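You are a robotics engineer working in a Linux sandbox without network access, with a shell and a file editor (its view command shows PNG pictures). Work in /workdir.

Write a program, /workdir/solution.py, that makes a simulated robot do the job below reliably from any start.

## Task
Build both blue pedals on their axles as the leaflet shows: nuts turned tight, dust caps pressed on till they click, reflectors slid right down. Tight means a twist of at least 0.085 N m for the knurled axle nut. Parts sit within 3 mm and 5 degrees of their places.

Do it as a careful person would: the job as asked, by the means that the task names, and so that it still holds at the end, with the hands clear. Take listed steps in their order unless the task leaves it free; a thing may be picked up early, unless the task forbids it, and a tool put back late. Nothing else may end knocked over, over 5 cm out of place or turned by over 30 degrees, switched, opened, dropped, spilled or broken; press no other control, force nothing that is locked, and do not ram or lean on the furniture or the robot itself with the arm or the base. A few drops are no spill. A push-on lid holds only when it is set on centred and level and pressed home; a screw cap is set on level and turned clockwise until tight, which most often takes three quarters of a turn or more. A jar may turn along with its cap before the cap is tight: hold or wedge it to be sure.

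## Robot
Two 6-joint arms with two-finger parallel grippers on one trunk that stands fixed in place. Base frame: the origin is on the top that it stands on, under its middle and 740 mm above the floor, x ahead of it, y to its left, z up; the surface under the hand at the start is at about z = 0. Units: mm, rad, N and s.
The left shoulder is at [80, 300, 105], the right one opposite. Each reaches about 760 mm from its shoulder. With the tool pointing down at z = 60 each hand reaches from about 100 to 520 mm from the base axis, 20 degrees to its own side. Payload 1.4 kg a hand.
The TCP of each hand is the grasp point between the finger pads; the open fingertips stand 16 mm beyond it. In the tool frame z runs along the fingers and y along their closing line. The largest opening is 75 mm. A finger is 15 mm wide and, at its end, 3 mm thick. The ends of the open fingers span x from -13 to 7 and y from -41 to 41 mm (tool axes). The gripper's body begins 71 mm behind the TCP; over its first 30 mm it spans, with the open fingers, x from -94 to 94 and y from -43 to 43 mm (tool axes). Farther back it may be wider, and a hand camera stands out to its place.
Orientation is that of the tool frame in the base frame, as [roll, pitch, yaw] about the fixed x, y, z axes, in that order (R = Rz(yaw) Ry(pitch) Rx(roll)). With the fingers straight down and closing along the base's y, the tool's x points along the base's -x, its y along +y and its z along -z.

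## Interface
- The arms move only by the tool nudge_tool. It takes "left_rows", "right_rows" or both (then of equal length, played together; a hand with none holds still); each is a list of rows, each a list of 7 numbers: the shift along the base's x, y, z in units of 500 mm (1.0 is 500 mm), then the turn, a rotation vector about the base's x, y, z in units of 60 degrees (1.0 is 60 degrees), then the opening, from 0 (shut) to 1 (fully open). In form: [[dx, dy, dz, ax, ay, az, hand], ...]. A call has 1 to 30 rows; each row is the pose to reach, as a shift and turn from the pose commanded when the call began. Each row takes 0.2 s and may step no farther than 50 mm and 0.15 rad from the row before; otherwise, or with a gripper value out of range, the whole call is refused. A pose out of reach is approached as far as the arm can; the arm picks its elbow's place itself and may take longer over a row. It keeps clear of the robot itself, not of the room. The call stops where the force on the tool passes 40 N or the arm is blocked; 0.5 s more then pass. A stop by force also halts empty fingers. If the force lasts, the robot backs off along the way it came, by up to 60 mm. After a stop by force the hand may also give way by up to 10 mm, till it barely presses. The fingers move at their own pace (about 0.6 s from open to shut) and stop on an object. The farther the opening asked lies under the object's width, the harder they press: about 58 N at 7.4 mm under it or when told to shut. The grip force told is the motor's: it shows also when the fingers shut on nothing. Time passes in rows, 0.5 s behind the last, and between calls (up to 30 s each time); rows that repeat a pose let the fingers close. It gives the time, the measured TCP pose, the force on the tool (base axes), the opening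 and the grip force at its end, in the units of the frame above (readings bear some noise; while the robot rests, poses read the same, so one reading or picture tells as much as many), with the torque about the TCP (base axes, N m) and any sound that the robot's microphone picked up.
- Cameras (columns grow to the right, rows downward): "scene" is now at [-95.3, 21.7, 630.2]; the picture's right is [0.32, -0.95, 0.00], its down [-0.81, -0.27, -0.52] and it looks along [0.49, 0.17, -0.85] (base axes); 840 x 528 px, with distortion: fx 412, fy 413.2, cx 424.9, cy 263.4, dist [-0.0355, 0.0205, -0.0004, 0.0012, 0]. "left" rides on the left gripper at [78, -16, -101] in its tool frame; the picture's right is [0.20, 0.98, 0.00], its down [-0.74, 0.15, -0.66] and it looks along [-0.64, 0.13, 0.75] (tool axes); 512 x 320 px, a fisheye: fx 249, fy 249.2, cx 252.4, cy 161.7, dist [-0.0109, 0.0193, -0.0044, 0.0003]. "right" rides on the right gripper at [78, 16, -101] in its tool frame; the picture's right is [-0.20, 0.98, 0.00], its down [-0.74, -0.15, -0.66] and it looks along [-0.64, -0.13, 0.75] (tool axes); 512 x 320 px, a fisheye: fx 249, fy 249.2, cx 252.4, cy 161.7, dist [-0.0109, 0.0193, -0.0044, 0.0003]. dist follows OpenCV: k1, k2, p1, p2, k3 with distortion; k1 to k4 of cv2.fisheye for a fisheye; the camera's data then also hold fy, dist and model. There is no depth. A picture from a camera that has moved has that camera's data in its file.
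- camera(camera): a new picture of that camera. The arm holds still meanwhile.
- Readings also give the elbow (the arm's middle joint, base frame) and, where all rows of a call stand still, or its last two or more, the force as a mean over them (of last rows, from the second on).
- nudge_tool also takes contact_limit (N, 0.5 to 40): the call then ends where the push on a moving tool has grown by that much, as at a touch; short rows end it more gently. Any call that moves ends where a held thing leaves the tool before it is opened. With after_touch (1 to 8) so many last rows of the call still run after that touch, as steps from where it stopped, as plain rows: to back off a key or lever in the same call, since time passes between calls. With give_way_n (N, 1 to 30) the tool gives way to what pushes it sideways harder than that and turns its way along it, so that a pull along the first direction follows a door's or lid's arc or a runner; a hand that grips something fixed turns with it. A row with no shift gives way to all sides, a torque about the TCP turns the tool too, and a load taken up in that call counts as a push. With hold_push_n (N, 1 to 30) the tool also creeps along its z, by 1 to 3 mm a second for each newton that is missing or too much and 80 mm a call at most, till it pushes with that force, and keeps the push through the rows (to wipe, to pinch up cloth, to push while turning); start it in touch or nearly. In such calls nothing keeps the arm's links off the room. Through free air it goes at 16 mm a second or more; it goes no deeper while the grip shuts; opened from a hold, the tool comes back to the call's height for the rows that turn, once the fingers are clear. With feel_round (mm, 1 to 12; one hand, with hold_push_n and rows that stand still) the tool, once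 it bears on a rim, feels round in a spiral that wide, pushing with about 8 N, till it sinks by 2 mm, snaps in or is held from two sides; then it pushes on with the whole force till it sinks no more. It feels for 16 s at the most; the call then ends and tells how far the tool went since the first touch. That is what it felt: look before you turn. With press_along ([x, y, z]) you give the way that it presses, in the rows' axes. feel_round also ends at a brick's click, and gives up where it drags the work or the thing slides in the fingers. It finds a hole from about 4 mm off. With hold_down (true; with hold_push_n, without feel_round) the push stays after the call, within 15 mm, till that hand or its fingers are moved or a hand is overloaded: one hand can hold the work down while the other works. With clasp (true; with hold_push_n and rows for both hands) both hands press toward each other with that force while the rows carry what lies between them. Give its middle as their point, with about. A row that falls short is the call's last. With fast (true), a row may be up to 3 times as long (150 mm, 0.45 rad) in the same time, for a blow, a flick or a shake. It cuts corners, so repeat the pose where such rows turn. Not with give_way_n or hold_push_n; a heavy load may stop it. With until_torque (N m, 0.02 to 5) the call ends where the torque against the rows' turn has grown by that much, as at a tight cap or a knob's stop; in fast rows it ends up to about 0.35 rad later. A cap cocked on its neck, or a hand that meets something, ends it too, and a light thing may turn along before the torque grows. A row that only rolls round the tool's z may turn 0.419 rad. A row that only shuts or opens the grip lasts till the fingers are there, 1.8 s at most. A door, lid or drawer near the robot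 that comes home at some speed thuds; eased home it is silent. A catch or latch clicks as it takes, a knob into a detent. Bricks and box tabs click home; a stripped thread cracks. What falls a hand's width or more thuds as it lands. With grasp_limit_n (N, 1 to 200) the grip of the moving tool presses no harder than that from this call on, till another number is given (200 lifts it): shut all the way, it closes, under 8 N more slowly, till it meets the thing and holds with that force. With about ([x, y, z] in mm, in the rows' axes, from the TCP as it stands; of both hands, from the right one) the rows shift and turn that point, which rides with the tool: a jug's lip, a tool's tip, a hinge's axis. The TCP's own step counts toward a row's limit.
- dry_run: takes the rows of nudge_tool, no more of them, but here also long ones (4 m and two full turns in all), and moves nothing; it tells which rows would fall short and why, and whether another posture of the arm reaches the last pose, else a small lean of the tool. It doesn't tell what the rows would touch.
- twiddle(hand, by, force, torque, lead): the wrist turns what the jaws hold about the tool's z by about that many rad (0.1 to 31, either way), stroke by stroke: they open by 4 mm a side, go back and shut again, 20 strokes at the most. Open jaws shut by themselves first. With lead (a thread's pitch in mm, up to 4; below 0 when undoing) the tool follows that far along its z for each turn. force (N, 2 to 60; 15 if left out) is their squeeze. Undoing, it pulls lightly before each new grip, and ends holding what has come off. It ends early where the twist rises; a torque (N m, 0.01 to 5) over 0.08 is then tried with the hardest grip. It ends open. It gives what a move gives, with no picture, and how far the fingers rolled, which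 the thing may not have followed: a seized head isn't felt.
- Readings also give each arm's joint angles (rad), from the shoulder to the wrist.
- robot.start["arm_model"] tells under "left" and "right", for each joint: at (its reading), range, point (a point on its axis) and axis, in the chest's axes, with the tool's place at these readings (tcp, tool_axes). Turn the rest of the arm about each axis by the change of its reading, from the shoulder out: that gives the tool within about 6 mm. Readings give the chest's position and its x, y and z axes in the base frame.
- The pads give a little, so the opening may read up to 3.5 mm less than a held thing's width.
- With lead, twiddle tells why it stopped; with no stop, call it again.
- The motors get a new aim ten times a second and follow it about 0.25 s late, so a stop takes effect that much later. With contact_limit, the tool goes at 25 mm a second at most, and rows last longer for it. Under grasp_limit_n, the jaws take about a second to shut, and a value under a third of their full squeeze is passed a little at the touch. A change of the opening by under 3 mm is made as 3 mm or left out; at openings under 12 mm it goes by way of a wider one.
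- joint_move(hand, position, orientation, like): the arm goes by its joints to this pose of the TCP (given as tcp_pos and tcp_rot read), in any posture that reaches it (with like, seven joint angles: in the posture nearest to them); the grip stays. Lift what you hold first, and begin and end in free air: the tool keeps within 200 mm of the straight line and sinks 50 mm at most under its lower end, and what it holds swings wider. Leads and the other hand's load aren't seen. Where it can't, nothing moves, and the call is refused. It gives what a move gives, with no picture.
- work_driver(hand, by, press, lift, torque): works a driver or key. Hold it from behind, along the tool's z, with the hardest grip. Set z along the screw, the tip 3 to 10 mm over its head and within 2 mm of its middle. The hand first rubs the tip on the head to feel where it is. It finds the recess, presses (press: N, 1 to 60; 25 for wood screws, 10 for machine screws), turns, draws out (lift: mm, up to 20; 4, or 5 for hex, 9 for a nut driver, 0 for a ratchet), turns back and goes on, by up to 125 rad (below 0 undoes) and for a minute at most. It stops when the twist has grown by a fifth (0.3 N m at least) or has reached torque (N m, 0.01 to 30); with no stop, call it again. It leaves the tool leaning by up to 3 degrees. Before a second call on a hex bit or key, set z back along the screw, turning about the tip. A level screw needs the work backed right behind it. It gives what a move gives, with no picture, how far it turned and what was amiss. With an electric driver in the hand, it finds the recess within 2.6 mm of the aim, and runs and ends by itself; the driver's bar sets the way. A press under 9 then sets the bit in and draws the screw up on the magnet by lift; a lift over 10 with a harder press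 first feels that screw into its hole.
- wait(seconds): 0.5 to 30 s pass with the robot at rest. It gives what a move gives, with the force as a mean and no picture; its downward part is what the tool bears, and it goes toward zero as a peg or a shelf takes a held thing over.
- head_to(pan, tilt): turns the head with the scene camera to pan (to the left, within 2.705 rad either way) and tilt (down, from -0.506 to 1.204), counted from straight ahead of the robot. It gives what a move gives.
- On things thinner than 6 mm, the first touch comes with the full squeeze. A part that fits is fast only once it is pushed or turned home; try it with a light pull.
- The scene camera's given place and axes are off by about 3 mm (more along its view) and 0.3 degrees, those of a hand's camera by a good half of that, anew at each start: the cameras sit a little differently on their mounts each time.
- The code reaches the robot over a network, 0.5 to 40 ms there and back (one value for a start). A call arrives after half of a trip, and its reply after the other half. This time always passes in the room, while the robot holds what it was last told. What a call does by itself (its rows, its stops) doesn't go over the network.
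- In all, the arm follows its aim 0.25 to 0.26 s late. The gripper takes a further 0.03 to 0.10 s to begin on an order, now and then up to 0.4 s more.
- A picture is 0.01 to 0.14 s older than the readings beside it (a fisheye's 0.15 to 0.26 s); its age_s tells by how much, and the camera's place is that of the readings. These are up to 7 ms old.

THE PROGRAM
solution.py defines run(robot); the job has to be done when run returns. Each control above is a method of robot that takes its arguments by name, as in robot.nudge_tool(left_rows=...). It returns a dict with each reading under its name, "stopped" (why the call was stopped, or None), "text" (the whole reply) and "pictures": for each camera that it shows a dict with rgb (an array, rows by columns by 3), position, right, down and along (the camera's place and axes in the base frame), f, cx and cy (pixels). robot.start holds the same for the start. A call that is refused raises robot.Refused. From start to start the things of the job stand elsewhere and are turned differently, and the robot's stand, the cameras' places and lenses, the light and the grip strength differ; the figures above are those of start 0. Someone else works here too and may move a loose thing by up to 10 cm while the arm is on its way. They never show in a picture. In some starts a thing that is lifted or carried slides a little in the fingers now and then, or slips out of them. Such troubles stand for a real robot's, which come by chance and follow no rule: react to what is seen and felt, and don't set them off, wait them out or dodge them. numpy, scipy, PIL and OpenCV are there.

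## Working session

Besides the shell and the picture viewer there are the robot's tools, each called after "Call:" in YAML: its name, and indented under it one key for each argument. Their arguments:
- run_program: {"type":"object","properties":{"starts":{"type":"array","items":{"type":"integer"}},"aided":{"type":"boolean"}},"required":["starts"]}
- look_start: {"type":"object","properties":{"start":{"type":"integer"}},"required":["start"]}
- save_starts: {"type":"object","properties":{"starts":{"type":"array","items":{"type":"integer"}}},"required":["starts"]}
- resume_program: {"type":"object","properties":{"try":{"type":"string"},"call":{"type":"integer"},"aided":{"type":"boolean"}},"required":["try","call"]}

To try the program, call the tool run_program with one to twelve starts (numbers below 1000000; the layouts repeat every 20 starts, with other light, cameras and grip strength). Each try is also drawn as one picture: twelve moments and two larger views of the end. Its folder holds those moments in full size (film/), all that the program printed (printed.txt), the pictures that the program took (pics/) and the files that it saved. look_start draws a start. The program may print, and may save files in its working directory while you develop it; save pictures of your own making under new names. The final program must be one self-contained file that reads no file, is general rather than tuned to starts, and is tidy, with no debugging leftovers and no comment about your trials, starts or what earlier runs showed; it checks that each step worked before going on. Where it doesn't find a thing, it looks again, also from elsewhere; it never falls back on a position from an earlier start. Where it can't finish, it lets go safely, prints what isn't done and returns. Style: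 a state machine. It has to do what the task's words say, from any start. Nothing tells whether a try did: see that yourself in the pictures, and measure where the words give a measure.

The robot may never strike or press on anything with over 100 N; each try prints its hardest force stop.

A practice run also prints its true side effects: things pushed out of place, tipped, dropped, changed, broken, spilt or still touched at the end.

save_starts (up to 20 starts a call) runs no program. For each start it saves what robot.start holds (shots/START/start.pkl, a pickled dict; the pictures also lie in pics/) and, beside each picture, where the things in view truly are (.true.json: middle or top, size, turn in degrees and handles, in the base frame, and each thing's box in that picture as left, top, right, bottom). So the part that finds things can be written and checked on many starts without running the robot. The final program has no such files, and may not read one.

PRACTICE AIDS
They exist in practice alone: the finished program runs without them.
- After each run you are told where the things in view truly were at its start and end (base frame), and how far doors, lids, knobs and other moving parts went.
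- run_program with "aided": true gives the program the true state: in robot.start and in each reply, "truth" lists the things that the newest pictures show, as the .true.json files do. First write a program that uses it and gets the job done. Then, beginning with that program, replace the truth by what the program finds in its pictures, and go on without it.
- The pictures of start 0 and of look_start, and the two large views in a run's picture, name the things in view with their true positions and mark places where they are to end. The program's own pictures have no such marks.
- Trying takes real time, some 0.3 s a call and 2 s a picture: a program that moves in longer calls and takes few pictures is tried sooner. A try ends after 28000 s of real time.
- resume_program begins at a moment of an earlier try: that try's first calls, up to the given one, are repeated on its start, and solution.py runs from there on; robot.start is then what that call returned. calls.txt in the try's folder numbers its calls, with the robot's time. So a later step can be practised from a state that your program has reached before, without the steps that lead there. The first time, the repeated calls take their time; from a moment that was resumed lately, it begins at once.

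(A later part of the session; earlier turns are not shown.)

```bash
cd /workdir; cat src/a_base.py src/c_shapes.py src/f_room.py
```

```text
from collections import namedtuple
from itertools import product

import cv2
import numpy as np
from scipy.ndimage import gaussian_filter1d
from scipy.optimize import linear_sum_assignment
from scipy.spatial import ConvexHull
from scipy.spatial.transform import Rotation

SIDES = ("left", "right")
UP = np.array([0.0, 0.0, 1.0])


# ---------------------------------------------------------------- poses

def turn(vector):
    """Rotation matrix of a rotation vector."""
    return cv2.Rodrigues(np.array(vector, float))[0]


def turn_of(matrix):
    """Rotation vector of a rotation matrix."""
    return Rotation.from_matrix(matrix[:3, :3]).as_rotvec()


def frame(position=(0, 0, 0), rotation=None):
    pose = np.eye(4)
    pose[:3, 3] = position
    if rotation is not None:
        pose[:3, :3] = rotation
    return pose


def upright(x, y, z=0.0, yaw=0.0):
    return frame((x, y, z), turn(UP * yaw))


def nudged(six):
    return frame(six[:3], turn(six[3:]))


def inverse(pose):
    return frame(-pose[:3, :3].T @ pose[:3, 3], pose[:3, :3].T)


def carry(pose, points):
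    return np.asarray(points, float) @ pose[:3, :3].T + pose[:3, 3]


def shifted(pose, shift):
    return frame(pose[:3, 3] + shift, pose[:3, :3])


def difference(goal, pose):
    """Shift and turn, in outer axes, that lead from pose to goal."""
    return np.r_[goal[:3, 3] - pose[:3, 3], turn_of(goal[:3, :3] @ pose[:3, :3].T)]


def between(first, last, share):
    step = difference(last, first) * share
    return frame(first[:3, 3] + step[:3], turn(step[3:]) @ first[:3, :3])


def yaw_of(pose):
    return np.arctan2(pose[1, 0], pose[0, 0])


def wrapped(angle, period=2 * np.pi):
    return (angle + period / 2) % period - period / 2


def unit(vectors):
    return vectors / (np.linalg.norm(vectors, axis=-1, keepdims=True) + 1e-12)


def tool_axes(heading, lean, roll=0.0):
    """Fingers down, leaning out toward heading, then rolled about themselves."""
    return turn(UP * heading) @ turn((0, -lean, 0)) @ np.diag([-1.0, 1, -1]) @ turn(UP * roll)


# ---------------------------------------------------------------- arms

class Arm:
    """Kinematics of one arm, its readings and the command that it was last given."""

    JOINTS = [0, 1, 3, 4, 5, 6]
    STIFFNESS = np.array([80.0, 80, 80, 10, 10, 10])
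    FRICTION = np.array([8.0, 2, 19, 23, 15, 13]) / 1000
    FRICTION_BY_LOAD = np.array([0.0, 3.2, 0, 0, 0, 0]) / 1000
    SAG = np.array([0.0, 3, 4, 0, 0, 0]) / 1000
    BACKLASH = np.array([3.2, 1.4, 0.6, 1.2, 2.4, 1.5]) / 1000

    def __init__(self, start, side):
        model = start["arm_model"][side]
        chest = np.array(start["chest position"], float).round()
        self.side = side
        self.home = np.array(model["at"])[self.JOINTS]
        self.limits = np.array(model["range"])[self.JOINTS]
        self.points = np.array(model["point"])[self.JOINTS] + chest
        self.axes = unit(np.array(model["axis"])[self.JOINTS])
        self.rest = frame(np.array(model["tcp"]) + chest,
                          Rotation.from_matrix(np.array(model["tool_axes"]).T).as_matrix())
        self.foot = self.points[0]
        self.read(start)
        self.command = self.q.copy()
        self.opening = self.width
        self.play = np.zeros(6)

    def chain(self, q):
        """Tool pose, and each joint's axis and place."""
        rotation, shift = np.eye(3), np.zeros(3)
        axes, points = np.empty((6, 3)), np.empty((6, 3))
        for i in range(6):
            axes[i] = rotation @ self.axes[i]
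            points[i] = rotation @ self.points[i] + shift
            rotation = rotation @ turn(self.axes[i] * (q[i] - self.home[i]))
            shift = points[i] - rotation @ self.points[i]
        return frame(shift, rotation) @ self.rest, axes, points

    def pose(self, q):
        return self.chain(q)[0]

    def jacobian(self, q, point=None):
        tool, axes, points = self.chain(q)
        point = tool[:3, 3] if point is None else point
        return np.vstack([np.cross(axes, point - points).T, axes.T])

    def joints_for(self, goal, q=None):
        """Joint angles that reach a pose, or None."""
        if q is None:
            heading = np.arctan2(*(goal[:3, 3] - self.foot)[1::-1])
            roll = wrapped(np.arctan2(-goal[1, 0], -goal[0, 0]) - heading)
            q = self.home.copy()
            q[0], q[5] = heading * self.axes[0, 2], roll * np.sign(self.axes[5, 2])
        for _ in range(40):
            tool, axes, points = self.chain(q)
            error = difference(goal, tool)
            if np.abs(error[:3]).max() < 2e-3 and np.abs(error[3:]).max() < 2e-5:
                return q
            jacobian = np.vstack([np.cross(axes, tool[:3, 3] - points).T, axes.T])
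            step = np.linalg.lstsq(jacobian, error, rcond=None)[0]
            q = q + step * min(1.0, 0.4 / np.abs(step).max())
        return None

    def room(self, q):
        """Distance of the nearest joint from its limit."""
        return -1.0 if q is None else min((q - self.limits[:, 0]).min(), (self.limits[:, 1] - q).min())

    def weight_torque(self, q):
        tool, axes, points = self.chain(q)
        masses = ((1, 1.3, (points[1] + points[2]) / 2), (2, 1.0, (points[2] + points[3]) / 2),
                  (3, 0.45, (points[3] + points[4]) / 2), (4, 0.4, points[5]),
                  (5, 0.7, carry(tool, (-25, 0, -105))))
        torque = np.zeros(6)
        for link, mass, centre in masses:
            lever = centre - points[:link + 1]
            torque[:link + 1] += mass * 9.81e-3 * (axes[:link + 1, 1] * lever[:, 0] - axes[:link + 1, 0] * lever[:, 1])
        return torque

    def read(self, reply):
        """Blend the rounded pose and joint readings into one set of joint angles."""
        told = frame(reply[self.side + "_tcp_pos"],
                     Rotation.from_euler("xyz", reply[self.side + "_tcp_rot"]).as_matrix())
        q = np.array(reply[self.side + "_joint angles"], float)[self.JOINTS]
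        weights = 1 / np.r_[[0.12] * 3, [0.0008] * 3, [0.0006] * 6]
        rows = np.vstack([self.jacobian(q), np.eye(6)]) * weights[:, None]
        error = np.r_[difference(told, self.pose(q)), np.zeros(6)] * weights
        self.q = q + np.linalg.lstsq(rows, error, rcond=None)[0]
        self.width = float(reply[self.side + "_width"])
        self.grip = float(reply[self.side + "_gripper_force"])

    def friction(self, q):
        """How far each command has to lead its joint before that slides."""
        return self.FRICTION + self.FRICTION_BY_LOAD * np.abs(self.weight_torque(q))

    def take_up_play(self, start, commands):
        """Follow where each link sits in its backlash, from -1 to 1, through a move that began at start."""
        place, link, friction = start, start + self.play * self.BACKLASH, self.friction(self.q)
        for command in commands:
            place = np.clip(place, command + self.SAG - friction, command + self.SAG + friction)
            dragged = np.clip(link, place - self.BACKLASH, place + self.BACKLASH)
            link = np.where(np.abs(place - self.q) > 0.006, dragged, link)
        self.play = np.clip((link - self.q) / self.BACKLASH, -1, 1)

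    def rows(self, commands, openings):
        """Rows of nudge_tool for a list of joint commands."""
        origin = self.pose(self.command)
        scale = np.r_[[500.0] * 3, [np.radians(60)] * 3]
        return [(difference(self.pose(q), origin) / scale).tolist() + [float(np.clip(opening / 75, 0, 1))]
                for q, opening in zip(commands, openings)]


# ---------------------------------------------------------------- the things of the job

AXLE_SPACING, AXLE_TOP, SHOULDER, COLLAR = 70.0, 128.0, 106.0, 34.0
SLOT_SPACING = 37.2
RACK_PLACES = {"red": [(-110, 13), (110, 13)], "green": [(-165, 13), (165, 13)],
               "reflector": [(-54, 5), (-18, 5), (18, 5), (54, 5)]}
# kind: height of the fingertips above its foot, and its width between the fingers
GRIPS = {"red": (-1.5, 22.0), "green": (1.0, 19.0), "body": (66.5, 26.3), "nut": (2.0, 18.0), "cap": (6.0, 27.0),
         "reflector": (30.0, 7.0)}
OBLONG = ("body", "reflector")
BOARDS = ("jig", "rack")


def finger_shape(sign):
    rings = ((16, -3.6, 2.7), (6, -13.0, 4.55), (-10, -25.1, 7.4), (-48, -53.0, 23.5))
    blade = [Hull([(x, sign * y, z) for z, far, thick in rings[i:i + 2] for x in (7, far) for y in (0, thick)])
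             for i in range(3)]
    root = [Box(-20, sign * 11, 60, 30, -75, -48), Box(-20, -sign * 10, 62, 65, -75, -61)]
    return Shape(blade + root, [(blade[:2], "wood", FALLS)])


def jig_shape():
    ends = (-AXLE_SPACING, AXLE_SPACING)
    collars = [Rod(x, 0, 15.0, 19.4, COLLAR) for x in ends]
    shafts = [Rod(x, 0, 12.0, COLLAR, SHOULDER) for x in ends]
    tips = [Rod(x, 0, 7.8, SHOULDER, AXLE_TOP) for x in ends]
    posts = [Box(x, y, 12.1, 5.6, 19.4, 49.9) for x in (-107.1, 107.1) for y in (-18.3, 18.3)]
    screws = np.vstack([circle(x, y, 20.4, 3.7) for x in (-121.1, 0, 121.1) for y in (-22.9, 22.9)])
    screws[:, 6] /= 2
    marks = [(rectangle(0, 0, 19.4, 259.8, 63.7), "wood", RISES), (screws, "blue", RISES)]
    marks += [(rectangle(*post.middle[:2], 49.9, 12.1, 5.6), "wood", RISES) for post in posts]
    return Shape([Box(0, 0, 259.8, 63.7, 0, 19.4)] + collars + shafts + tips + posts,
                 [(collars, "wood", FALLS), (tips, "wood", CHANGES)], marks)


def rack_shape():
    stands = [Rod(x, 0, 14, 0, z) for x, z in RACK_PLACES["red"] + RACK_PLACES["green"]]
    marks = [(rectangle(0, 0, 5.0, 370, 35.7), "wood", RISES), (rectangle(0, 0, 23.7, 150, 36), "wood", RISES)]
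    return Shape([Box(0, 0, 370, 35.7, 0, 5.0), Box(0, 0, 150, 36, 0, 23.7)] + stands, [], marks)


def body_shape():
    solids = [Rod(0, 0, 28.0, 0, 10.5), Rod(0, 0, 19.6, 10.5, 70.1), Rod(0, 0, 26.3, 70.1, 78.0),
              Box(0, 0, 60.8, 15.6, 0.7, 7.7), Box(0, 0, 60.8, 15.6, 56.6, 64.0)]
    solids += [Box(x, 0, 12.6, 23.7, 0.8, 64.1) for x in (-36.7, 36.7)]
    slots = [(rectangle(x, 0, 64.1, 8.0, 16.7), "light", FALLS) for x in (-SLOT_SPACING, SLOT_SPACING)]
    return Shape(solids, [(solids, "blue", RISES)], [(circle(0, 0, 75.4, 5.7), "light", FALLS)] + slots)


def bearing_shape(colour, diameter, height, seal, bore):
    marks = [(circle(0, 0, height, seal), channel, STRIPE) for channel in (colour, "dark")]
    marks += [(circle(0, 0, height - 0.8, bore), "steel", FALLS)]
    return Shape([Rod(0, 0, diameter, 0, height)], [], marks)


def nut_shape():
    rim, bore = circle(0, 0, 10.9, 8.55), circle(0, 0, 10.6, 3.9)
    marks = [(rim, "steel", RISES), (rim, "wood", CHANGES), (bore, "steel", FALLS), (bore, "light", FALLS)]
    far_marks = [(circle(0, 0, 10.2, 8.45), "steel", RISES), (circle(0, 0, 9.9, 3.7), "light", FALLS)]
    return Shape([Rod(0, 0, 17.1, 0, 10.9)], [], marks, far_marks)


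def cap_shape():
    solids = [Rod(0, 0, 26.3, 0, 19.3)]
    return Shape(solids, [(solids, "wood", FALLS)])


def reflector_shape():
    rings = ((0, 2.5, 6.8), (2.5, 3.5, 7.9), (61.5, 3.5, 7.9), (64, 2.5, 6.8))
    solids = [Hull([(i * x, j * y, z) for z, x, y in rings for i in (-1, 1) for j in (-1, 1)])]
    top, channels = rectangle(0, 0, 64, 5.0, 13.6), ("orange", "wood")
    return Shape(solids, [(solids, channel, RISES) for channel in channels],
                 [(top, channel, CHANGES) for channel in channels])


FINGERS = {sign: finger_shape(sign) for sign in (-1, 1)}
SHAPES = {"jig": jig_shape(), "rack": rack_shape(), "body": body_shape(), "nut": nut_shape(), "cap": cap_shape(),
          "red": bearing_shape("red", 22, 8, 8.62, 6.15), "green": bearing_shape("green", 19, 7, 6.72, 4.1),
          "reflector": reflector_shape()}


# ---------------------------------------------------------------- room to move

def lattice(*spans):
    return np.stack(np.meshgrid(*(np.linspace(*span) for span in spans)), axis=-1).reshape(-1, 3)


def gripper_points(side, width):
    """Points on the fingers, the gripper, its camera and the wrist, in the tool's axes."""
    points = []
    for sign, finger in FINGERS.items():
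        blade = np.vstack([solid.edges[::2, :3] for solid in finger.solids[:3]] + [finger.solids[0].corners])
        root = lattice((-94, 10, 14), (-4 * sign, 26 * sign, 5), (-46, -46, 1))
        points.append(np.vstack([blade, root]) + (0, sign * width / 2, 0))
    camera = -16 if side == "left" else 16
    points += [lattice((-94, 12, 13), (-44, 44, 11), (-62, -62, 1)),
               lattice((-97, 12, 13), (-44, 44, 11), (-71, -71, 1)),
               lattice((10, 66, 8), (camera - 10, camera + 10, 3), (-104, -104, 1)),
               lattice((66, 98, 5), (camera - 12, camera + 12, 4), (-96, -120, 4)),
               lattice((-97, -12, 4), (-40, 40, 4), (-90, -140, 3)),
               lattice((-115, -10, 4), (-32, 32, 3), (-150, -260, 4))]
    return np.vstack(points)


class Room:
    """Heights of everything that stands on the table, grown by several margins."""

    MARGINS = (1, 3, 6, 10, 16, 26)

    def __init__(self, world, without=()):
        standing = [thing for thing in world.things if thing not in without and thing.carrier not in SIDES]
        heights = np.float32(np.maximum(world.clutter, relief(world, standing)))
        discs = [cv2.getStructuringElement(cv2.MORPH_ELLIPSE, (int(margin / CELL) * 2 + 1,) * 2)
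                 for margin in self.MARGINS]
        self.heights = np.array([cv2.dilate(heights, disc) + margin for disc, margin in zip(discs, self.MARGINS)])

    def gaps(self, points):
        """For each margin, how far the points stay above what is under them."""
        cells = np.clip(np.rint((points[:, :2] - TABLE_GRID[0, 0]) / CELL).astype(int), 0,
                        np.array(TABLE_GRID.shape[:2]) - 1)
        return (points[:, 2] - self.heights[:, cells[:, 0], cells[:, 1]]).min(1)

    def clearance(self, points):
        """The widest margin that these points keep."""
        kept = (self.gaps(points) > 0).sum()
        from_head_pole = np.linalg.norm(points[:, :2], axis=1).min() - 40
        return min(self.MARGINS[kept - 1] if kept else 0, from_head_pole)
```

```bash
cd /workdir; cat src/d_world.py src/e_find.py
```

```text
# ---------------------------------------------------------------- what is known of the room

class Thing:
    """A shape at a pose on its carrier: the table (None), a hand (its side) or another thing."""

    def __init__(self, kind, shape=None, carrier=None):
        self.kind, self.shape, self.base, self.carrier = kind, shape or SHAPES[kind], frame(), carrier


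class Edges:
    """Edge samples of several things in one picture."""

    def __init__(self, table):
        self.points, self.tangents, self.weights = table[:, :3], table[:, 3:6], table[:, 6]
        self.channels, self.kinds, self.owners = table[:, 7:].astype(int).T
        self.count = len(table)

    def values(self, picture, pixels, blur=0.0):
        """Each sample's own channel at its row of pixels."""
        values = np.zeros(pixels.shape[:2], np.float32)
        for index, channel in enumerate(Picture.CHANNELS):
            chosen = self.channels == index
            if chosen.any():
                values[chosen] = sampled(picture.plane(channel, blur), pixels[chosen])
        return values

    def best_channel(self, values):
        """A point that is sought in several channels counts by the best of them."""
        same = np.unique(np.c_[self.points, self.owners], axis=0, return_inverse=True)[1].ravel()
        best = np.zeros(self.count)
        np.maximum.at(best, same, values)
        return best[same]

    def responses(self, step, stripe):
        kinds = self.kinds[:, None]
        return np.select([kinds == STRIPE, kinds == CHANGES], [stripe, 0.7 * np.abs(step)], kinds * step)


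class World:
    """One Gaussian estimate of the arms' errors, the cameras' mounts and the things' poses."""

    ARM_ERRORS = {"zero": ([0.0] * 6, [0.02, 0.015, 0.025, 0.04, 0.035, 0.04]),
                  "flex": ([0, 0.0008, 0.002, 0.003, 0, 0], [1e-6, 0.0005, 0.001, 0.003, 1e-6, 1e-6]),
                  "play": (Arm.BACKLASH, [0.0012, 0.0007, 0.0006, 0.001, 0.001, 0.0009]),
                  "foot": ([5.0, 0, -2, 0, -0.01, 0], [6, 4, 4, 0.008, 0.012, 0.001]),
                  "mount": ([0.0] * 6, [1.8, 1.8, 2.5, 0.003, 0.003, 0.003]),
                  "slack": ([0.0] * 6, [0.0012, 0.0007, 0.0008, 0.0012, 0.0012, 0.0012])}
    CONTRAST = 22.0

    def __init__(self, start):
        self.arms = {side: Arm(start, side) for side in SIDES}
        self.x, self.covariance, self.blocks = np.zeros(0), np.zeros((0, 0)), {}
        self.things, self.mounts, self.fingers, self.table_colours = [], {}, {}, {}
        self.clutter, self.misses = 0.0, []
        self.forget("scene", [3, 3, 4, 0.005, 0.005, 0.005])
        for side, arm in self.arms.items():
            for name, (mean, spread) in self.ARM_ERRORS.items():
                self.forget((side, name), spread, mean)
            self.mounts[side] = inverse(arm.pose(arm.q)) @ Picture(side, start["pictures"][side]).told
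            self.fingers[side] = [Thing("finger", FINGERS[sign], side) for sign in (-1, 1)]

    # ---- the estimate

    def forget(self, key, spread, mean=0.0):
        """Start a block of six unknowns afresh."""
        if key not in self.blocks:
            self.blocks[key] = np.arange(6) + len(self.x)
            self.x, self.covariance = np.pad(self.x, (0, 6)), np.pad(self.covariance, (0, 6))
        block = self.blocks[key]
        self.x[block] = mean
        self.covariance[block], self.covariance[:, block] = 0, 0
        self.covariance[block, block] = np.square(spread) + 1e-12

    def loosen(self, key, spread, about=np.eye(4)):
        """Allow for an unknown shift and turn, along and about the axes of a frame on the thing."""
        axes, block = about[:3, :3], self.blocks[key]
        modes = np.block([[axes, np.cross(about[:3, 3], axes.T).T], [np.zeros((3, 3)), axes]]) * spread
        self.covariance[np.ix_(block, block)] += modes @ modes.T

    def moved(self, side, turned):
        """The small errors of the joints change as these turn."""
        block, spread = self.blocks[side, "slack"], np.array(self.ARM_ERRORS["slack"][1])
        kept = np.exp(-np.minimum(np.abs(turned) / 0.03, 0.12) - np.abs(turned).max() / 0.4)
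        self.x[block] *= kept
        self.covariance[block] *= kept[:, None]
        self.covariance[:, block] *= kept
        self.loosen((side, "slack"), spread * np.sqrt(1 - kept ** 2))

    def read(self, side, reply, commands=()):
        """Take in an arm's readings after a call."""
        arm, before = self.arms[side], self.arms[side].q
        arm.read(reply)
        arm.take_up_play(before, commands)
        self.moved(side, arm.q - before)

    def known(self, *kinds):
        return [thing for thing in self.things if thing.kind in kinds]

    def refuted(self, kind, places):
        """Whether a hand has twice failed to find this kind of thing at these places."""
        return sum(np.linalg.norm(places - place, axis=-1) < 10 for other, place in self.misses if other == kind) > 1

    def put(self, thing, base, spread, carrier=None):
        thing.base, thing.carrier = base, carrier
        self.forget(thing, spread)
        if thing not in self.things:
            self.things.append(thing)
        return thing

    def drop(self, thing):
        """Take a thing out of the estimate."""
        if thing in self.things:
            self.things.remove(thing)
            block = self.blocks.pop(thing)
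            self.x = np.delete(self.x, block)
            self.covariance = np.delete(np.delete(self.covariance, block, 0), block, 1)
            self.blocks = {key: other - 6 * (other > block[0]) for key, other in self.blocks.items()}

    # ---- poses

    def foot(self, side, x):
        place = self.arms[side].foot
        return frame(place) @ nudged(x[self.blocks[side, "foot"]]) @ frame(-place)

    def joint_errors(self, side, q, x):
        zero, flex, slack = (x[self.blocks[side, name]] for name in ("zero", "flex", "slack"))
        return zero + slack + flex * self.arms[side].weight_torque(q)

    def angles(self, side, x=None):
        """The angles of an arm's links: its readings, and the play of its joints."""
        return self.arms[side].q + self.arms[side].play * (self.x if x is None else x)[self.blocks[side, "play"]]

    def tool_at(self, side, q, x=None):
        """True pose of the tool at these angles."""
        x = self.x if x is None else x
        return self.foot(side, x) @ self.arms[side].pose(q + self.joint_errors(side, q, x))

    def joints_for(self, side, goal, seed=None):
        """Angles at which the tool truly has this pose, or None."""
        q = self.arms[side].joints_for(inverse(self.foot(side, self.x)) @ goal, seed)
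        if q is None:
            return None
        return q - self.joint_errors(side, q - self.joint_errors(side, q, self.x), self.x)

    def pose(self, what, x=None):
        """Pose of the table (None), a hand, a thing or the camera that took a picture."""
        x = self.x if x is None else x
        if what is None:
            return frame()
        if isinstance(what, str):
            return self.tool_at(what, self.angles(what, x), x)
        if isinstance(what, Thing):
            own = nudged(x[self.blocks[what]]) if what in self.blocks else frame()
            return self.pose(what.carrier, x) @ what.base @ own
        if what.name == "scene":
            return what.told @ nudged(x[self.blocks["scene"]])
        return self.pose(what.name, x) @ self.mount(what.name, x)

    def mount(self, side, x=None):
        return self.mounts[side] @ nudged((self.x if x is None else x)[self.blocks[side, "mount"]])

    def slopes(self, what, known):
        """How the pose of something shifts and turns with each unknown."""
        if what in known:
            return known[what]
        slopes, pose = np.zeros((6, len(self.x))), self.pose(what)
        keys, carrier = [], None
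        if isinstance(what, str):
            keys = [(what, name) for name in self.ARM_ERRORS if name != "mount"]
        elif isinstance(what, Thing):
            keys, carrier = [what] * (what in self.blocks), what.carrier
        elif what is not None:
            keys, carrier = (["scene"], None) if what.name == "scene" else ([(what.name, "mount")], what.name)
        if carrier is not None:
            slopes += self.slopes(carrier, known)
            slopes[:3] += np.cross(slopes[3:].T, pose[:3, 3] - self.pose(carrier)[:3, 3]).T
        for index in (index for key in keys for index in self.blocks[key]):
            x = self.x.copy()
            x[index] += 1e-6
            other = self.pose(what, x)
            spin = other[:3, :3] @ pose[:3, :3].T
            slopes[:, index] = np.r_[other[:3, 3] - pose[:3, 3], spin[2, 1], spin[0, 2], spin[1, 0]] * 1e6
        known[what] = slopes
        return slopes

    # ---- seeing

    def picture(self, name, data):
        picture = Picture(name, data)
        for side in SIDES:
            for finger, sign in zip(self.fingers[side], (-1, 1)):
                finger.base = frame((0, sign * self.arms[side].width / 2, 0))
        grid = np.mgrid[150:500:14, -250:330:14, 0:1].reshape(3, -1).T
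        camera = self.pose(picture)
        pixels = picture.pixels(carry(inverse(camera), grid))
        pixels = pixels[picture.shows(pixels, 20)]
        pixels = pixels[np.isinf(self.depth(picture, picture.rays(pixels), self.x))]
        if len(pixels) > 150:
            self.table_colours[name] = np.median(sampled(picture.rgb, pixels[None])[0], axis=0)
        picture.balance(self.table_colours.get(name, Picture.TABLE))
        return picture

    def depth(self, picture, rays, x, things=None):
        """How far rays of a camera go till they meet a known thing."""
        camera, depth = self.pose(picture, x), np.full(len(rays), np.inf)
        for thing in (self.things if things is None else things) + self.fingers.get(picture.name, []):
            view = inverse(self.pose(thing, x)) @ camera
            depth = np.minimum(depth, thing.shape.hit(view[:3, 3], rays @ view[:3, :3].T))
        return depth

    @staticmethod
    def projected(picture, view, points, tangents):
        """Pixels of edge points, and the way in across each edge."""
        pixels = picture.pixels(carry(view, points))
        along = unit(picture.pixels(carry(view, points + 0.05 * tangents)) - pixels)
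        return pixels, np.c_[along[:, 1], -along[:, 0]]

    def edges(self, picture, things, x):
        """The edge samples that a picture should show of these things."""
        tables, rays, needs = [np.zeros((0, 10))], [np.zeros((0, 3, 3))], [np.zeros((0, 3))]
        probes = np.array([-2.2, 0.35, 2.2, -0.35])[:, None]
        for owner, thing in enumerate(things):
            shape, view = thing.shape, inverse(self.pose(picture, x)) @ self.pose(thing, x)
            eye = inverse(view)[:3, 3]
            groups = [(np.vstack([solid.trace(eye) for solid in solids]), channel, kind, solids)
                      for solids, channel, kind in shape.outlines]
            marks = shape.far_marks if np.linalg.norm(eye) > 0.8 * picture.focal[0] else shape.marks
            groups += [(loop[unit(eye - loop[:, :3])[:, 2] > 0.2], channel, kind, None) for loop, channel, kind in marks]
            for table, channel, kind, solids in groups:
                pixels, inward = self.projected(picture, view, table[:, :3], table[:, 3:6])
                shown = picture.shows(pixels)
                table, pixels, inward = table[shown], pixels[shown], inward[shown]
                fan = picture.rays((pixels[:, None] + probes * inward[:, None]).reshape(-1, 2))
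                far = np.linalg.norm(table[:, :3] - eye, axis=1)
                need, fan = far[:, None] * [0.96, 0.985, 0.96], fan.reshape(-1, 4, 3)
                if solids:
                    own = shape.hit(eye, fan.reshape(-1, 3) @ view[:3, :3], solids).reshape(-1, 4)
                    flip = np.isfinite(own[:, 0])
                    table[flip, 3:6] *= -1
                    own[flip], fan[flip] = own[flip][:, [2, 3, 0, 1]], fan[flip][:, [2, 3, 0, 1]]
                    need[:, 1:] = own[:, 1:3] - 0.5
                    rim = (np.isfinite(own) == [False, True, True, False]).all(1)
                    table, fan, need = table[rim], fan[rim], need[rim]
                labels = (list(Picture.CHANNELS).index(channel), kind, owner)
                tables.append(np.c_[table, np.tile(labels, (len(table), 1))])
                rays.append(fan[:, :3])
                needs.append(need)
        depth = self.depth(picture, np.vstack(rays).reshape(-1, 3), x).reshape(-1, 3)
        return Edges(np.vstack(tables)[(depth > np.vstack(needs)).all(1)])

    def linearised(self, picture, things, edges, x, known):
        """Pixels of edge samples, the way in, their range, and their slopes by each unknown."""
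        camera = self.pose(picture, x)
        pixels, inward = np.zeros((2, edges.count, 2))
        ranges, slopes = np.zeros(edges.count), np.zeros((edges.count, 2, len(x)))
        for owner, thing in enumerate(things):
            own, pose = edges.owners == owner, self.pose(thing, x)
            pixels[own], inward[own] = self.projected(picture, inverse(camera) @ pose,
                                                      edges.points[own], edges.tangents[own])
            points = carry(pose, edges.points[own])
            ranges[own] = np.linalg.norm(points - camera[:3, 3], axis=1)
            gradient = np.stack([picture.pixels(carry(inverse(camera), points + step)) - pixels[own]
                                 for step in np.eye(3) * 0.01], axis=2) * 100
            for what, origin, sign in ((thing, pose[:3, 3], 1), (picture, camera[:3, 3], -1)):
                lever = np.cross((points - origin)[:, None], gradient)
                slopes[own] += sign * np.concatenate([gradient, lever], axis=2) @ self.slopes(what, known)
        return pixels, inward, ranges, slopes

    def search(self, picture, edges, pixels, inward, slopes):
        """The likeliest of many random tries, from coarse to fine, in units of the spread."""
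        share = edges.weights / edges.weights.sum()
        rows = (slopes * np.sqrt(share)[:, None, None]).reshape(-1, slopes.shape[2])
        squares, modes = np.linalg.eigh(rows.T @ rows)
        sizes, modes = np.sqrt(np.abs(squares[:-9:-1])), modes.T[:-9:-1]
        if sizes[0] < 1.0:
            return np.zeros(slopes.shape[2])
        random, shifts = np.random.default_rng(0), (slopes @ modes.T).astype(np.float32)
        blur, best, spread = max(1.0, sizes[0] / 3.5), np.zeros((1, len(sizes))), np.full(len(sizes), 1.3)
        for _ in range(3 + 2 * int(np.log2(blur) + 0.7)):
            tries = np.vstack([best, best[random.integers(len(best), size=700)]
                               + random.normal(size=(700, len(sizes))) * spread * (sizes > blur / 5)])
            places = pixels[:, None] + (shifts @ tries.T.astype(np.float32)).transpose(0, 2, 1)
            outer, middle, inner = (edges.values(picture, places + step * (blur + 0.5) * inward[:, None],
                                                 round(blur * 0.8, 1)) for step in (-1, 0, 1))
            fits = edges.responses(inner - outer, 3 * (2 * middle - inner - outer)) / self.CONTRAST
            scores = 2.5 * edges.weights @ np.tanh(np.maximum(fits, -0.3)) - (tries ** 2).sum(1) / 2
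            best = tries[np.argsort(-scores)[:12]]
            spread, blur = np.minimum(0.6, 0.8 * blur / (sizes + 1e-9)), max(1.0, blur / 1.5)
        return best[0] @ modes

    def offsets(self, picture, edges, pixels, inward, reach):
        """How far in from each sample the picture has its edge, and how plainly."""
        steps = np.arange(-reach - 3, reach + 3.1, 0.5)
        line = pixels[:, None] + steps[:, None] * inward[:, None]
        along = (inward[:, ::-1] * [1, -1])[:, None]
        profile = sum(edges.values(picture, line + side * along) for side in (-1, 0, 1)) / 3
        response = edges.responses(6 * gaussian_filter1d(profile, 1.3, order=1),
                                   -30 * gaussian_filter1d(profile, 2.0, order=2)) / self.CONTRAST
        before, here, after = response[:, 5:-7], response[:, 6:-6], response[:, 7:-5]
        merit = np.where((here > before) & (here >= after), np.tanh(here / 1.5), 0)
        peak = np.arange(edges.count), (merit * np.exp(-(steps[6:-6] / reach) ** 2)).argmax(1)
        bend = np.minimum(before + after - 2 * here, -1e-6)
        offsets = (steps[6:-6] + 0.25 * (before - after) / bend)[peak]
        return np.clip(offsets, -reach, reach), np.clip(2.2 * merit[peak] - 0.25, 0, 1)

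    def fit(self, picture, things):
        """Fit things to a picture: the estimate, its covariance, and each thing's match and evidence."""
        z, information, known = np.zeros(len(self.x)), np.eye(len(self.x)), {}
        spread = np.sqrt(self.covariance.diagonal())[:, None]
        root = spread * np.linalg.cholesky(self.covariance / spread / spread.T + 1e-8 * information)
        match, evidence = np.zeros((2, len(things)))
        for reach in (None, 3.5, 2.5, 2.0):
            x = self.x + root @ z
            if reach != 2.0:
                edges = self.edges(picture, things, x)
            if edges.count < 4:
                return self.x, self.covariance, match * 0, evidence * 0
            pixels, inward, ranges, slopes = self.linearised(picture, things, edges, x, known)
            if reach is None:
                z = self.search(picture, edges, pixels, inward, slopes @ root)
                continue
            offsets, plain = self.offsets(picture, edges, pixels, inward, reach)
            rows = np.einsum("ij,ijk->ik", inward, slopes) @ root
            noise = np.hypot(0.25, 0.15 * picture.focal[0] / ranges)
            targets, misses = offsets + rows @ z, offsets
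            for scale in (reach, reach / 2, reach / 3.5):
                weights = edges.weights * plain / noise ** 2 / (1 + (misses / scale) ** 2) ** 2
                information = np.eye(len(z)) + rows.T @ (rows * weights[:, None])
                z = np.linalg.solve(information, rows.T @ (weights * targets))
                misses = targets - rows @ z
            evidence = np.bincount(edges.owners, edges.weights, len(things))
            hits = edges.best_channel(edges.weights * plain * np.exp(-(misses / (2.5 * noise)) ** 2))
            match = np.bincount(edges.owners, hits, len(things)) / (evidence + 1e-9)
        covariance = root @ np.linalg.solve(information, root.T)
        return self.x + root @ z, (covariance + covariance.T) / 2, match, evidence

    def observe(self, picture, things, least=0.45):
        """Take in what a picture shows of things; tells how well each one matched."""
        x, covariance, match, evidence = self.fit(picture, things)
        good = [thing for thing, value in zip(things, match) if value > least]
        if good and (evidence[match <= least] > 0).any():
            x, covariance, _, _ = self.fit(picture, good)
        if good:
            self.x, self.covariance = x, covariance
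        return dict(zip(things, zip(match, evidence)))

    def in_sight(self, picture, thing):
        return self.edges(picture, [thing], self.x).weights.sum() > 3

    def seek(self, picture, thing, spread, about=np.eye(4), gain=0.08, refine=True, least=0.4):
        """Fit one thing, as shifted if it then matches better by gain; tells whether it is seen."""
        least = max(least, 0.5 * (thing.kind == "body"))
        before = self.x, self.covariance.copy()
        *still, match, _ = self.fit(picture, [thing])
        self.loosen(thing, spread, about)
        *moved, better, evidence = self.fit(picture, [thing])
        has_moved = better[0] > max(least, match[0] + gain) and evidence[0] > 2
        self.x, self.covariance = moved if has_moved else still if refine and match[0] > least else before
        return has_moved or match[0] > least


# ---------------------------------------------------------------- finding things on the table

CELL = 2.0
TABLE_GRID = np.mgrid[70:650:CELL, -440:440:CELL].transpose(1, 2, 0)

# kind: channel, its change from the table's value, and the height, length and width of the patch that it makes
PATCHES = {"jig": ("wood", 30, 19, 260, 64), "rack": ("wood", 25, 10, 370, 36), "body": ("blue", 90, 40, 70, 36),
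           "cap": ("wood", -50, 12, 26, 26), "nut": ("steel", 25, 8, 16, 16), "red": ("red", 12, 7, 20, 20),
           "green": ("green", 12, 6, 18, 18), "reflector": ("orange", 50, 25, 16, 16)}


def relief(world, things):
    """How high these things stand in each cell."""
    heights = np.zeros(TABLE_GRID.shape[:2], np.float32)
    for thing in things:
        pose = world.pose(thing)
        for solid in thing.shape.solids:
            corners, patch = carry(pose, solid.corners), np.zeros_like(heights)
            cells = np.int32((corners[:, :2] - TABLE_GRID[0, 0])[:, ::-1] / CELL * 16)
            cv2.fillConvexPoly(patch, cv2.convexHull(cells), corners[:, 2].max(), shift=4)
            heights = np.maximum(heights, patch)
    return heights


def top_view(world, picture, heights):
    """Evenly lit colours at these heights, the cells that no known thing hides, and how unlike the table they are."""
    shape = TABLE_GRID.shape[:2]
    rays = carry(inverse(world.pose(picture)), np.dstack([TABLE_GRID, np.broadcast_to(heights, shape)]).reshape(-1, 3))
    pixels = picture.pixels(rays)
    to_parts, depth = (world.depth(picture, unit(rays), world.x, world.known(*kinds)) for kinds in (GRIPS, BOARDS))
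    free = (picture.shows(pixels) & np.isinf(to_parts) & (depth > np.linalg.norm(rays, axis=1) + 5)).reshape(shape)
    colours = sampled(picture.rgb, pixels.reshape(TABLE_GRID.shape))
    smooth = cv2.GaussianBlur(colours, (0, 0), 1.0)
    unlike = np.abs(smooth @ Picture.CHANNELS["steel"]) * Picture.TABLE.sum() / (smooth.sum(2) + 10)
    bare = np.float32(free & np.isinf(depth).reshape(shape) & (unlike < 14))[..., None]
    around = cv2.blur(np.dstack([colours * bare, bare]), (61, 61)) + 0.01 * np.r_[Picture.TABLE, 1]
    return np.float32(colours * Picture.TABLE * around[..., 3:] / around[..., :3]), free, unlike


def clutter_heights(world, picture):
    """A careful guess of how high unknown things stand: leaflets rise steeply, the rest lies low."""
    colours, free, unlike = top_view(world, picture, 0.0)
    free = cv2.erode(np.uint8(free), np.ones((7, 7)))
    strange = cv2.morphologyEx(free * (unlike > 24), cv2.MORPH_OPEN, np.ones((4, 4)))
    paper = strange * (colours.min(2) > 115) * (TABLE_GRID[..., 0] > 400)
    paper, leaflets = cv2.morphologyEx(paper, cv2.MORPH_OPEN, np.ones((6, 6))), np.zeros_like(strange)
    for outline in cv2.findContours(paper, cv2.RETR_EXTERNAL, cv2.CHAIN_APPROX_SIMPLE)[0]:
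        if cv2.contourArea(outline) > 400:
            cv2.fillConvexPoly(leaflets, cv2.convexHull(outline), 1)
    return 25.0 * (strange | leaflets) + 3.5 * CELL * cv2.distanceTransform(leaflets, cv2.DIST_L2, 3)


def seeds(world, picture, kind, count):
    """Poses at which a view from above has the patch that a kind of thing would make."""
    channel, change, height, length, width = PATCHES[kind]
    floors = relief(world, world.known(*BOARDS)) * (length < 30)
    colours, free, unlike = top_view(world, picture, floors + height)
    view = np.float32(np.clip((colours - Picture.TABLE) @ Picture.CHANNELS[channel] / change, -0.3, 1) * free)
    crowd = np.maximum(view, cv2.morphologyEx(np.uint8(free & (unlike > 24)), cv2.MORPH_OPEN, np.ones((14, 14))))
    reach = int(length / 2 / CELL) + 8
    cells = np.mgrid[-reach:reach + 1, -reach:reach + 1].transpose(1, 2, 0) * CELL
    yaws = [0.0] if length == width else np.arange(0, np.pi, 24 / length)
    scores = []
    for yaw in yaws:
        beyond = np.abs(cells @ turn(UP * yaw)[:2, :2]) - [length / 2, width / 2]
        beyond = np.linalg.norm(cells, axis=2) - length / 2 if length == width else beyond.max(2)
        inner, outer = beyond < 0, (beyond > 3) & (beyond < 12)
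        scores.append(cv2.filter2D(view, -1, inner / inner.sum()) - cv2.filter2D(crowd, -1, outer / outer.sum()))
    open_table = cv2.dilate(np.float32(world.clutter), np.ones((length // 8,) * 2)) < 50
    open_table &= (floors < 25) & (np.abs(TABLE_GRID[..., 1]) < 385)
    best, turned = np.max(scores, axis=0) * open_table, np.argmax(scores, axis=0)
    best = np.where(world.refuted(kind, TABLE_GRID), 0, best)
    for _ in range(count):
        cell = np.unravel_index(best.argmax(), best.shape)
        if best[cell] < 0.15:
            return
        yield upright(*TABLE_GRID[cell], floors[cell], yaws[turned[cell]])
        best[np.linalg.norm(TABLE_GRID - TABLE_GRID[cell], axis=2) < width] = 0


def on_table(shift, yaw):
    """Spread of a thing that stands on the table."""
    return [shift, shift, 0.02, 1e-4, 1e-4, yaw]


def find(world, picture, thing):
    """Take a thing into the world where it matches a picture best; tells whether it is there."""
    kind, best = thing.kind, (0.5, None)
    spread = {"jig": on_table(4, 0.04), "rack": [14, 5, 0.02, 1e-4, 1e-4, 0.04], "body": on_table(8, 0.25),
              "reflector": on_table(8, 0.4)}.get(kind, on_table(4, 1e-4))
    turns = np.arange(4) * np.pi / 4 if kind in ("body", "reflector") else [0.0]
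    taken = [world.pose(other)[:2, 3] for other in world.known(*GRIPS) if kind in GRIPS]
    for seed in list(seeds(world, picture, kind, 16 if len(turns) == 1 else 4)):
        for yaw in turns:
            world.put(thing, seed @ upright(0, 0, 0, yaw), spread)
            x, _, match, evidence = world.fit(picture, [thing])
            score, pose = match[0] * evidence[0] / (evidence[0] + 1), world.pose(thing, x)
            if score > best[0] and all(np.linalg.norm(pose[:2, 3] - place) > 15 for place in taken):
                best = score, pose
        if best[0] > 0.65:
            break
    world.drop(thing)
    if best[1] is not None:
        world.observe(picture, [world.put(thing, best[1], spread)], 0.0)
    return best[1] is not None
```

```bash
cd /workdir; cat dev/rec.py; cat dev/y3.py; cat dev/nn.sh; cat dev/crops.py; cat dev/lib.py; cat dev/jdump.py
```

```text
import pickle, time
np.set_printoptions(precision=1, suppress=True, linewidth=200)
rad = np.radians; deg = np.degrees
PREFIX = None
_print = print
def print(*a, **k):
    if not Recorder.quiet: _print(*a, **k)
class Recorder:
    quiet = False; me = None
    def __init__(s, robot):
        s.r = robot; s.Refused = getattr(robot, 'Refused', ValueError); Recorder.me = s
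        s.prefix = pickle.load(open('/workdir/runs/%s/log.pkl' % PREFIX[0], 'rb'))[:PREFIX[1] + 1] if PREFIX and type(robot).__name__ != 'Replay' else []
        s.start = s.prefix[0][2] if s.prefix else robot.start; s.log = [('start', {}, s.start)]; Recorder.quiet = bool(s.prefix); s.notes = []
    def __getattr__(s, name):
        def f(**k):
            if len(s.log) < len(s.prefix):
                assert s.prefix[len(s.log)][0] == name, ('prefix diverges', len(s.log)); rep = s.prefix[len(s.log)][2]
            else: rep = getattr(s.r, name)(**k)
            s.log.append((name, k, rep)); Recorder.quiet = len(s.log) < len(s.prefix)
            if rep.get('heard') or rep.get('stopped'): note('   !!', rep.get('heard'), rep.get('stopped'))
            return rep
        return f
def note(*a):
    r = Recorder.me; line = '#%d ' % (len(r.log) - 1) + ' '.join(str(v) for v in a); r.notes.append(line)
    if type(r.r).__name__ in ('Replay', 'Dry'): print(line)
NAMES = {'large red bearing': 'red', 'small green bearing': 'green', 'pedal body': 'body', 'pedal reflector': 'reflector', 'knurled axle nut': 'nut', 'pedal dust cap': 'cap'}
def true_of(w, t):
    T = [u for u in Recorder.me.log[-1][2].get('truth', []) if NAMES.get(u['name']) == t.kind]
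    if not T or t not in w.things: return ''
    p = w.pose(t); c = carry(p, (0, 0, {'red': 4, 'green': 3.5, 'body': 39, 'nut': 5.5, 'cap': 10.5, 'reflector': 32}[t.kind]))
    u = min(T, key=lambda u: np.linalg.norm(u['centre'] - c))
    return 'true-est %s z %s tilt %s est %.1f' % (u['centre'] - c, u.get('foot_top_z'), u.get('tilt'), deg(np.arccos(min(1, p[2, 2]))))
def _wrap_state(name):
    f = getattr(Job, name)
    def g(s):
        m = s.move
        note('==', name, '' if m is None or name not in ('approach', 'tighten') else '%s %s cost %.1f lean %.0f %.0f %.0f from %s' % (m.thing.kind, m.hand.side, m.cost, deg(m.lean), deg(m.first), deg(m.last), s.world.pose(m.thing)[:3, 3]))
        try: return f(s)
        except Exception as e: note('   XX', repr(e)); raise
    g.__name__ = name; setattr(Job, name, g)
for _n in 'unfold survey search calibrate approach grasp bring align insert press_home release check tamp set_down tighten recover finish'.split(): _wrap_state(_n)
_seek = World.seek; _fit = World.fit; FITS = []
def fit(w, *a):
    r = _fit(w, *a); FITS.extend(r[2][:1]); return r
World.fit = fit
_take = Hand.take
def take(h, t):
    b = h.world.pose(t); _take(h, t); note('   take', t.kind, '%.2f' % FITS[-1], 'at', h.world.pose(t)[:3, 3], 'moved', difference(h.world.pose(t), b)[:3], 'w', h.arm.width, h.arm.grip, true_of(h.world, t))
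Hand.take = take
_learn = Hand.learn
def learn(h, goal, ways):
    if np.abs(goal - h.q).max() > 0.02: note('   short', (goal - h.q) * 1000, ways)
    _learn(h, goal, ways)
Hand.learn = learn
def seek(w, pic, t, *a, **k):
    b = w.pose(t); FITS.clear(); m = _seek(w, pic, t, *a, **k); d = difference(w.pose(t), b)
    note('   seek', t.kind, 'seen' if m else 'UNSEEN', '/'.join('%.2f' % v for v in FITS), 'at', w.pose(t)[:3, 3], 'moved', d[:3], deg(d[3:]), true_of(w, t))
    if type(Recorder.me.r).__name__ == 'Replay': Recorder.me.r.seen(w, pic, t.kind)
    return m
World.seek = seek
_glide = Hand.glide
def glide(h, goal, *a):
    r = _glide(h, goal, *a); note('   glide to z %.1f miss' % goal[2, 3], -difference(goal, h.pose)[:3], 'F', r[h.side + '_force'], 'w', h.arm.width); return r
Hand.glide = glide
_press = Hand.press
def press(h, goal, force):
    r = _press(h, goal, force); note('   press', force, h.world.pose(h.held)[:3, 3], 'F', r[h.side + '_force']); return r
Hand.press = press
_open = Hand.open
def hopen(h, width):
    r = Recorder.me.log[-1][2]; note('   open', r.get(h.side + '_ft_torque'), 'grip', h.arm.grip, h.arm.width); return _open(h, width)
Hand.open = hopen
_run = run
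def run(robot):
    r = Recorder(robot); t0 = time.time(); c0 = time.process_time()
    try: main(r) if 'main' in globals() else _run(r)
    finally:
        if type(robot).__name__ not in ('Replay', 'Dry'):
            pickle.dump(r.log, open('log.pkl', 'wb')); open('notes.txt', 'w').write('\n'.join(r.notes) + '\n'); print('real %.0f s, cpu %.0f s' % (time.time() - t0, time.process_time() - c0))

_align = Job.align
def align(s):
    if not hasattr(s, 'forced'):
        k = int(abs(s.robot.start['left_tcp_pos'][2]) * 10 + abs(s.robot.start['right_tcp_pos'][1]) * 10) % 2
        s.forced = set(list(STEPS)[k::2])
    nxt = _align(s)
    if s.move.seat.kind in s.forced and s.move.seat.carrier is not None:
        s.forced.remove(s.move.seat.kind); s.tries = 3; s.setbacks -= 1
        raise Trouble('forced set-down of the ' + s.move.seat.kind)
    return nxt
Job.align = align
#!/bin/bash
# nn.sh RUN FROM TO : notes between two call numbers
awk -v a=$2 -v b=$3 '{n=substr($1,2)+0} n>=a && n<=b' /workdir/runs/$1/notes.txt | grep -v "seek \(jig\|rack\)" | sed 's/  */ /g; s/\[ /[/g; s/ \]/]/g; s/-0\. /0 /g; s/-0\.\]/0]/g; s/\. / /g; s/\.\]/]/g; s/moved \[0 0 0\] \[0 0 0\] //' | cut -c1-${4:-170}
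"""crops.py "run:call,call;run:call" crop cols scale : raw hand pictures, turned upright"""
import sys,pickle,numpy as np,cv2
sys.path.insert(0,'/workdir/dev'); from sheet import sheet
ims=[];lab=[]
for part in sys.argv[1].split(';'):
    run,ids=part.split(':'); L=pickle.load(open(f'/workdir/runs/{run}/log.pkl','rb'))
    for i in ids.split(','):
        n,k,r=L[int(i)]; im=r['pictures'][k['camera']]['rgb'][:,:,::-1]
        if k['camera']!='scene': im=im[::-1,::-1]
        ims.append((255*(np.asarray(im)/255.)**.75).astype(np.uint8)); lab.append(run[:3]+'/'+run[9:]+' '+i)
sheet(ims,'/workdir/v/a.png',int(sys.argv[3]),float(sys.argv[4]),crop=eval(sys.argv[2]),labels=lab)
import pickle,sys,time,glob,json,os
for f in sorted(glob.glob('/workdir/src/[a-z]_*.py')): exec(compile(open(f).read(),f,'exec'))
sys.path.insert(0,'/workdir/dev'); from sheet import sheet
np.set_printoptions(precision=2, suppress=True, linewidth=200)
rad=np.radians; deg=np.degrees
def overlay(w,pic,things,scale=2,crop=None,x=None):
    x=w.x if x is None else x
    im=(255*np.clip(pic.rgb[:,:,::-1]/255,0,1)**.8).astype(np.uint8); o=np.zeros(2)
    if crop is not None:
        x0,y0,x1,y1=[int(v) for v in crop]; im=cv2.copyMakeBorder(im,200,200,200,200,0)[y0+200:y1+200,x0+200:x1+200]; o=np.array([x0,y0])
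    im=cv2.resize(im,None,fx=scale,fy=scale,interpolation=cv2.INTER_CUBIC)
    E=w.edges(pic,things,x)
    if E.count:
        px,inw,_,_=w.linearised(pic,things,E,x,{}); off,pl=w.offsets(pic,E,px,inw,2.5)
        for p,d,s in zip(px,off,pl):
            c=(0,255,0) if abs(d)<.7 and s>.4 else (0,255,255) if s>.4 else (0,0,255)
            cv2.circle(im,tuple((((p-o+.5)*scale-.5)*16).astype(int).tolist()),14,c,-1,cv2.LINE_AA,4)
    return im
NAMES={'large red bearing':'red','small green bearing':'green','pedal body':'body','pedal reflector':'reflector','knurled axle nut':'nut','pedal dust cap':'cap'}
def truth(s):
    T={}
    for f in glob.glob(f'/workdir/shots/{s%20}/pics/000_*.true.json'):
        for t in json.load(open(f))['things']:
            if 'centre' in t: T[(NAMES.get(t['name'],t['name']),)+tuple(t['centre'])]=t.get('yaw',0)
    return [k+(v,) for k,v in T.items()]
def snaps(pattern):
    for f in sorted(glob.glob(f'/workdir/snaps/{pattern}.pkl')):
        start,out=pickle.load(open(f,'rb'))
        for s in out: s['run']=os.path.basename(f)[:-4]; s['start']=start; s['kind']=s['things'][s['t']][0]; yield s
def restore(s):
    w=World(s['start']); T=[Thing(k) for k,b,c in s['things']]; ob=lambda k: T[k[1]] if isinstance(k,tuple) and k[0]=='T' else k
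    for t,(k,b,c) in zip(T,s['things']): t.carrier=ob(c); t.base=b
    w.things=T; w.x=s['x'].copy(); w.covariance=np.float64(s['cov']); w.covariance+=np.diag(w.covariance.diagonal()*1e-5); w.blocks={ob(k):v for k,v in s['blocks'].items()}; w.table_colours=dict(s['colours']); w.clutter=np.float32(s['clutter'])
    for side,(q,p,wd) in s['arms'].items(): a=w.arms[side]; a.q,a.play,a.width=q,p,wd
    return w,w.picture(s['name'],s['data']),T[s['t']]
"""jdump.py RUN...: replays; saves for each nudge call: side, q before, commands, q after, state, load"""
import sys,pickle,os,numpy as np
class End(BaseException): pass
def dump(run):
    g={}; exec(compile(open(f'/workdir/runs/{run}/solution.py').read(),'solution.py','exec'),g); g['print']=lambda *a,**k:None
    out=[]; snaps=[]; grip={}; state=['']
    class Replay:
        Refused=ValueError
        def __init__(s): s.log=pickle.load(open(f'/workdir/runs/{run}/log.pkl','rb')); s.start=s.log[0][2]; s.i=0
        def seen(s,*a): pass
        def __getattr__(s,n):
            def f(**k):
                s.i+=1
                if s.i>=min(len(s.log),LIMIT.get(run,9999)) or s.log[s.i][0]!=n: raise End()
                return s.log[s.i][2]
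            return f
    r=Replay(); W=g['World']; seek=W.seek; take=g['Hand'].take; read=W.read; follow=g['Hand'].follow; goal=[None]
    def mynote(*a):
        if a[0]=='==': state[0]=a[1]
    g['note']=mynote
    def myfollow(h,path,*a,**k):
        goal[0]=(np.array(path),h.q.copy(),h.extra_lead.copy()); res=follow(h,path,*a,**k); out[-1]['ways']=res[1]; out[-1]['link']=h.q.copy(); return res
    def myread(w,side,reply,commands=()):
        a=w.arms[side]; q0=a.q.copy(); c0=a.command.copy(); read(w,side,reply,commands)
        out.append(dict(call=r.i,side=side,q0=q0,c0=c0,cmd=np.array(commands),q=a.q.copy(),state=state[0],load=a.weight_torque(a.q),goal=goal[0],F=reply.get(side+'_force'),tcp=reply.get(side+'_tcp_pos'),time=reply['time'])); goal[0]=None
    def mytake(h,t,*a):
        take(h,t,*a); grip[t]=(r.i,h.own.copy())
    def myseek(w,pic,t,*a,**k):
        ix=lambda o: ('T',w.things.index(o)) if isinstance(o,g['Thing']) and o in w.things else None if isinstance(o,g['Thing']) else o
        if t in w.things and pic.name!='scene': snaps.append(dict(call=r.i,state=state[0],x=w.x.copy(),cov=np.float32(w.covariance),blocks={ix(k):v for k,v in w.blocks.items()},things=[(u.kind,u.base if ix(u.carrier) or u.carrier is None else w.pose(u.carrier)@u.base,ix(u.carrier)) for u in w.things],
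            arms={s:(a.q.copy(),a.play.copy(),a.width) for s,a in w.arms.items()},colours=dict(w.table_colours),name=pic.name,data=r.log[r.i][2]['pictures'][pic.name],truth=r.log[r.i][2].get('truth',[]),
            t=w.things.index(t),grip=grip.get(t) if isinstance(t.carrier,str) else None,clutter=0))
        return seek(w,pic,t,*a,**k)
    W.seek=myseek; g['Hand'].take=mytake; W.read=myread; g['Hand'].follow=myfollow
    try: g['run'](r)
    except End: pass
    pickle.dump(out,open(f'/workdir/snaps/{run}.j','wb')); pickle.dump((r.start,snaps),open(f'/workdir/snaps/{run}.pkl','wb')); print(run,len(out),len(snaps),'of',r.i,len(r.log),flush=True)
LIMIT={'020_start102':800,'020_start103':760,'020_start106':560}
for run in sys.argv[1:]: dump(run)
```

```bash
cd /workdir; ls runs/022_start144; wc -l runs/022_start144/notes.txt; cat runs/022_start144/printed.txt | cut -c1-200 | head -70
```

```text
calls.txt
film
film.png
log.pkl
notes.txt
pics
printed.txt
solution.py
1266 runs/022_start144/notes.txt
align: forced set-down of the red
bring: stopped in row 6 (right hand): the held thing left the tool; the commanded pose is now the measured one
align: forced set-down of the green
tighten: the fingers have not got the nut
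tighten: the fingers have not got the nut
tighten: the fingers have not got the nut
tighten: the fingers have not got the nut
tighten: the fingers have not got the nut
tighten: the fingers have not got the nut
tighten: the fingers have not got the nut
tighten: the fingers have not got the nut
tighten: the fingers have not got the nut
align: forced set-down of the cap
insert: the reflector catches at a height of 99 mm
insert: the reflector catches at a height of 99 mm
insert: the reflector catches at a height of 99 mm
insert: the reflector catches at a height of 100 mm
insert: the reflector catches at a height of 23 mm
insert: the reflector catches at a height of 23 mm
insert: the reflector catches at a height of 23 mm
insert: the reflector catches at a height of 23 mm
insert: the reflector catches at a height of 23 mm
insert: the reflector catches at a height of 23 mm
insert: the reflector catches at a height of 23 mm
insert: the reflector catches at a height of 23 mm
insert: the reflector catches at a height of 23 mm
insert: the reflector catches at a height of 23 mm
insert: the reflector catches at a height of 23 mm
insert: the reflector catches at a height of 23 mm
insert: the reflector catches at a height of 23 mm
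insert: the reflector catches at a height of 23 mm
insert: the reflector catches at a height of 23 mm
insert: the reflector catches at a height of 23 mm
insert: the reflector catches at a height of 23 mm
insert: the reflector catches at a height of 23 mm
Not done: reflector
real 6150 s, cpu 186 s
```

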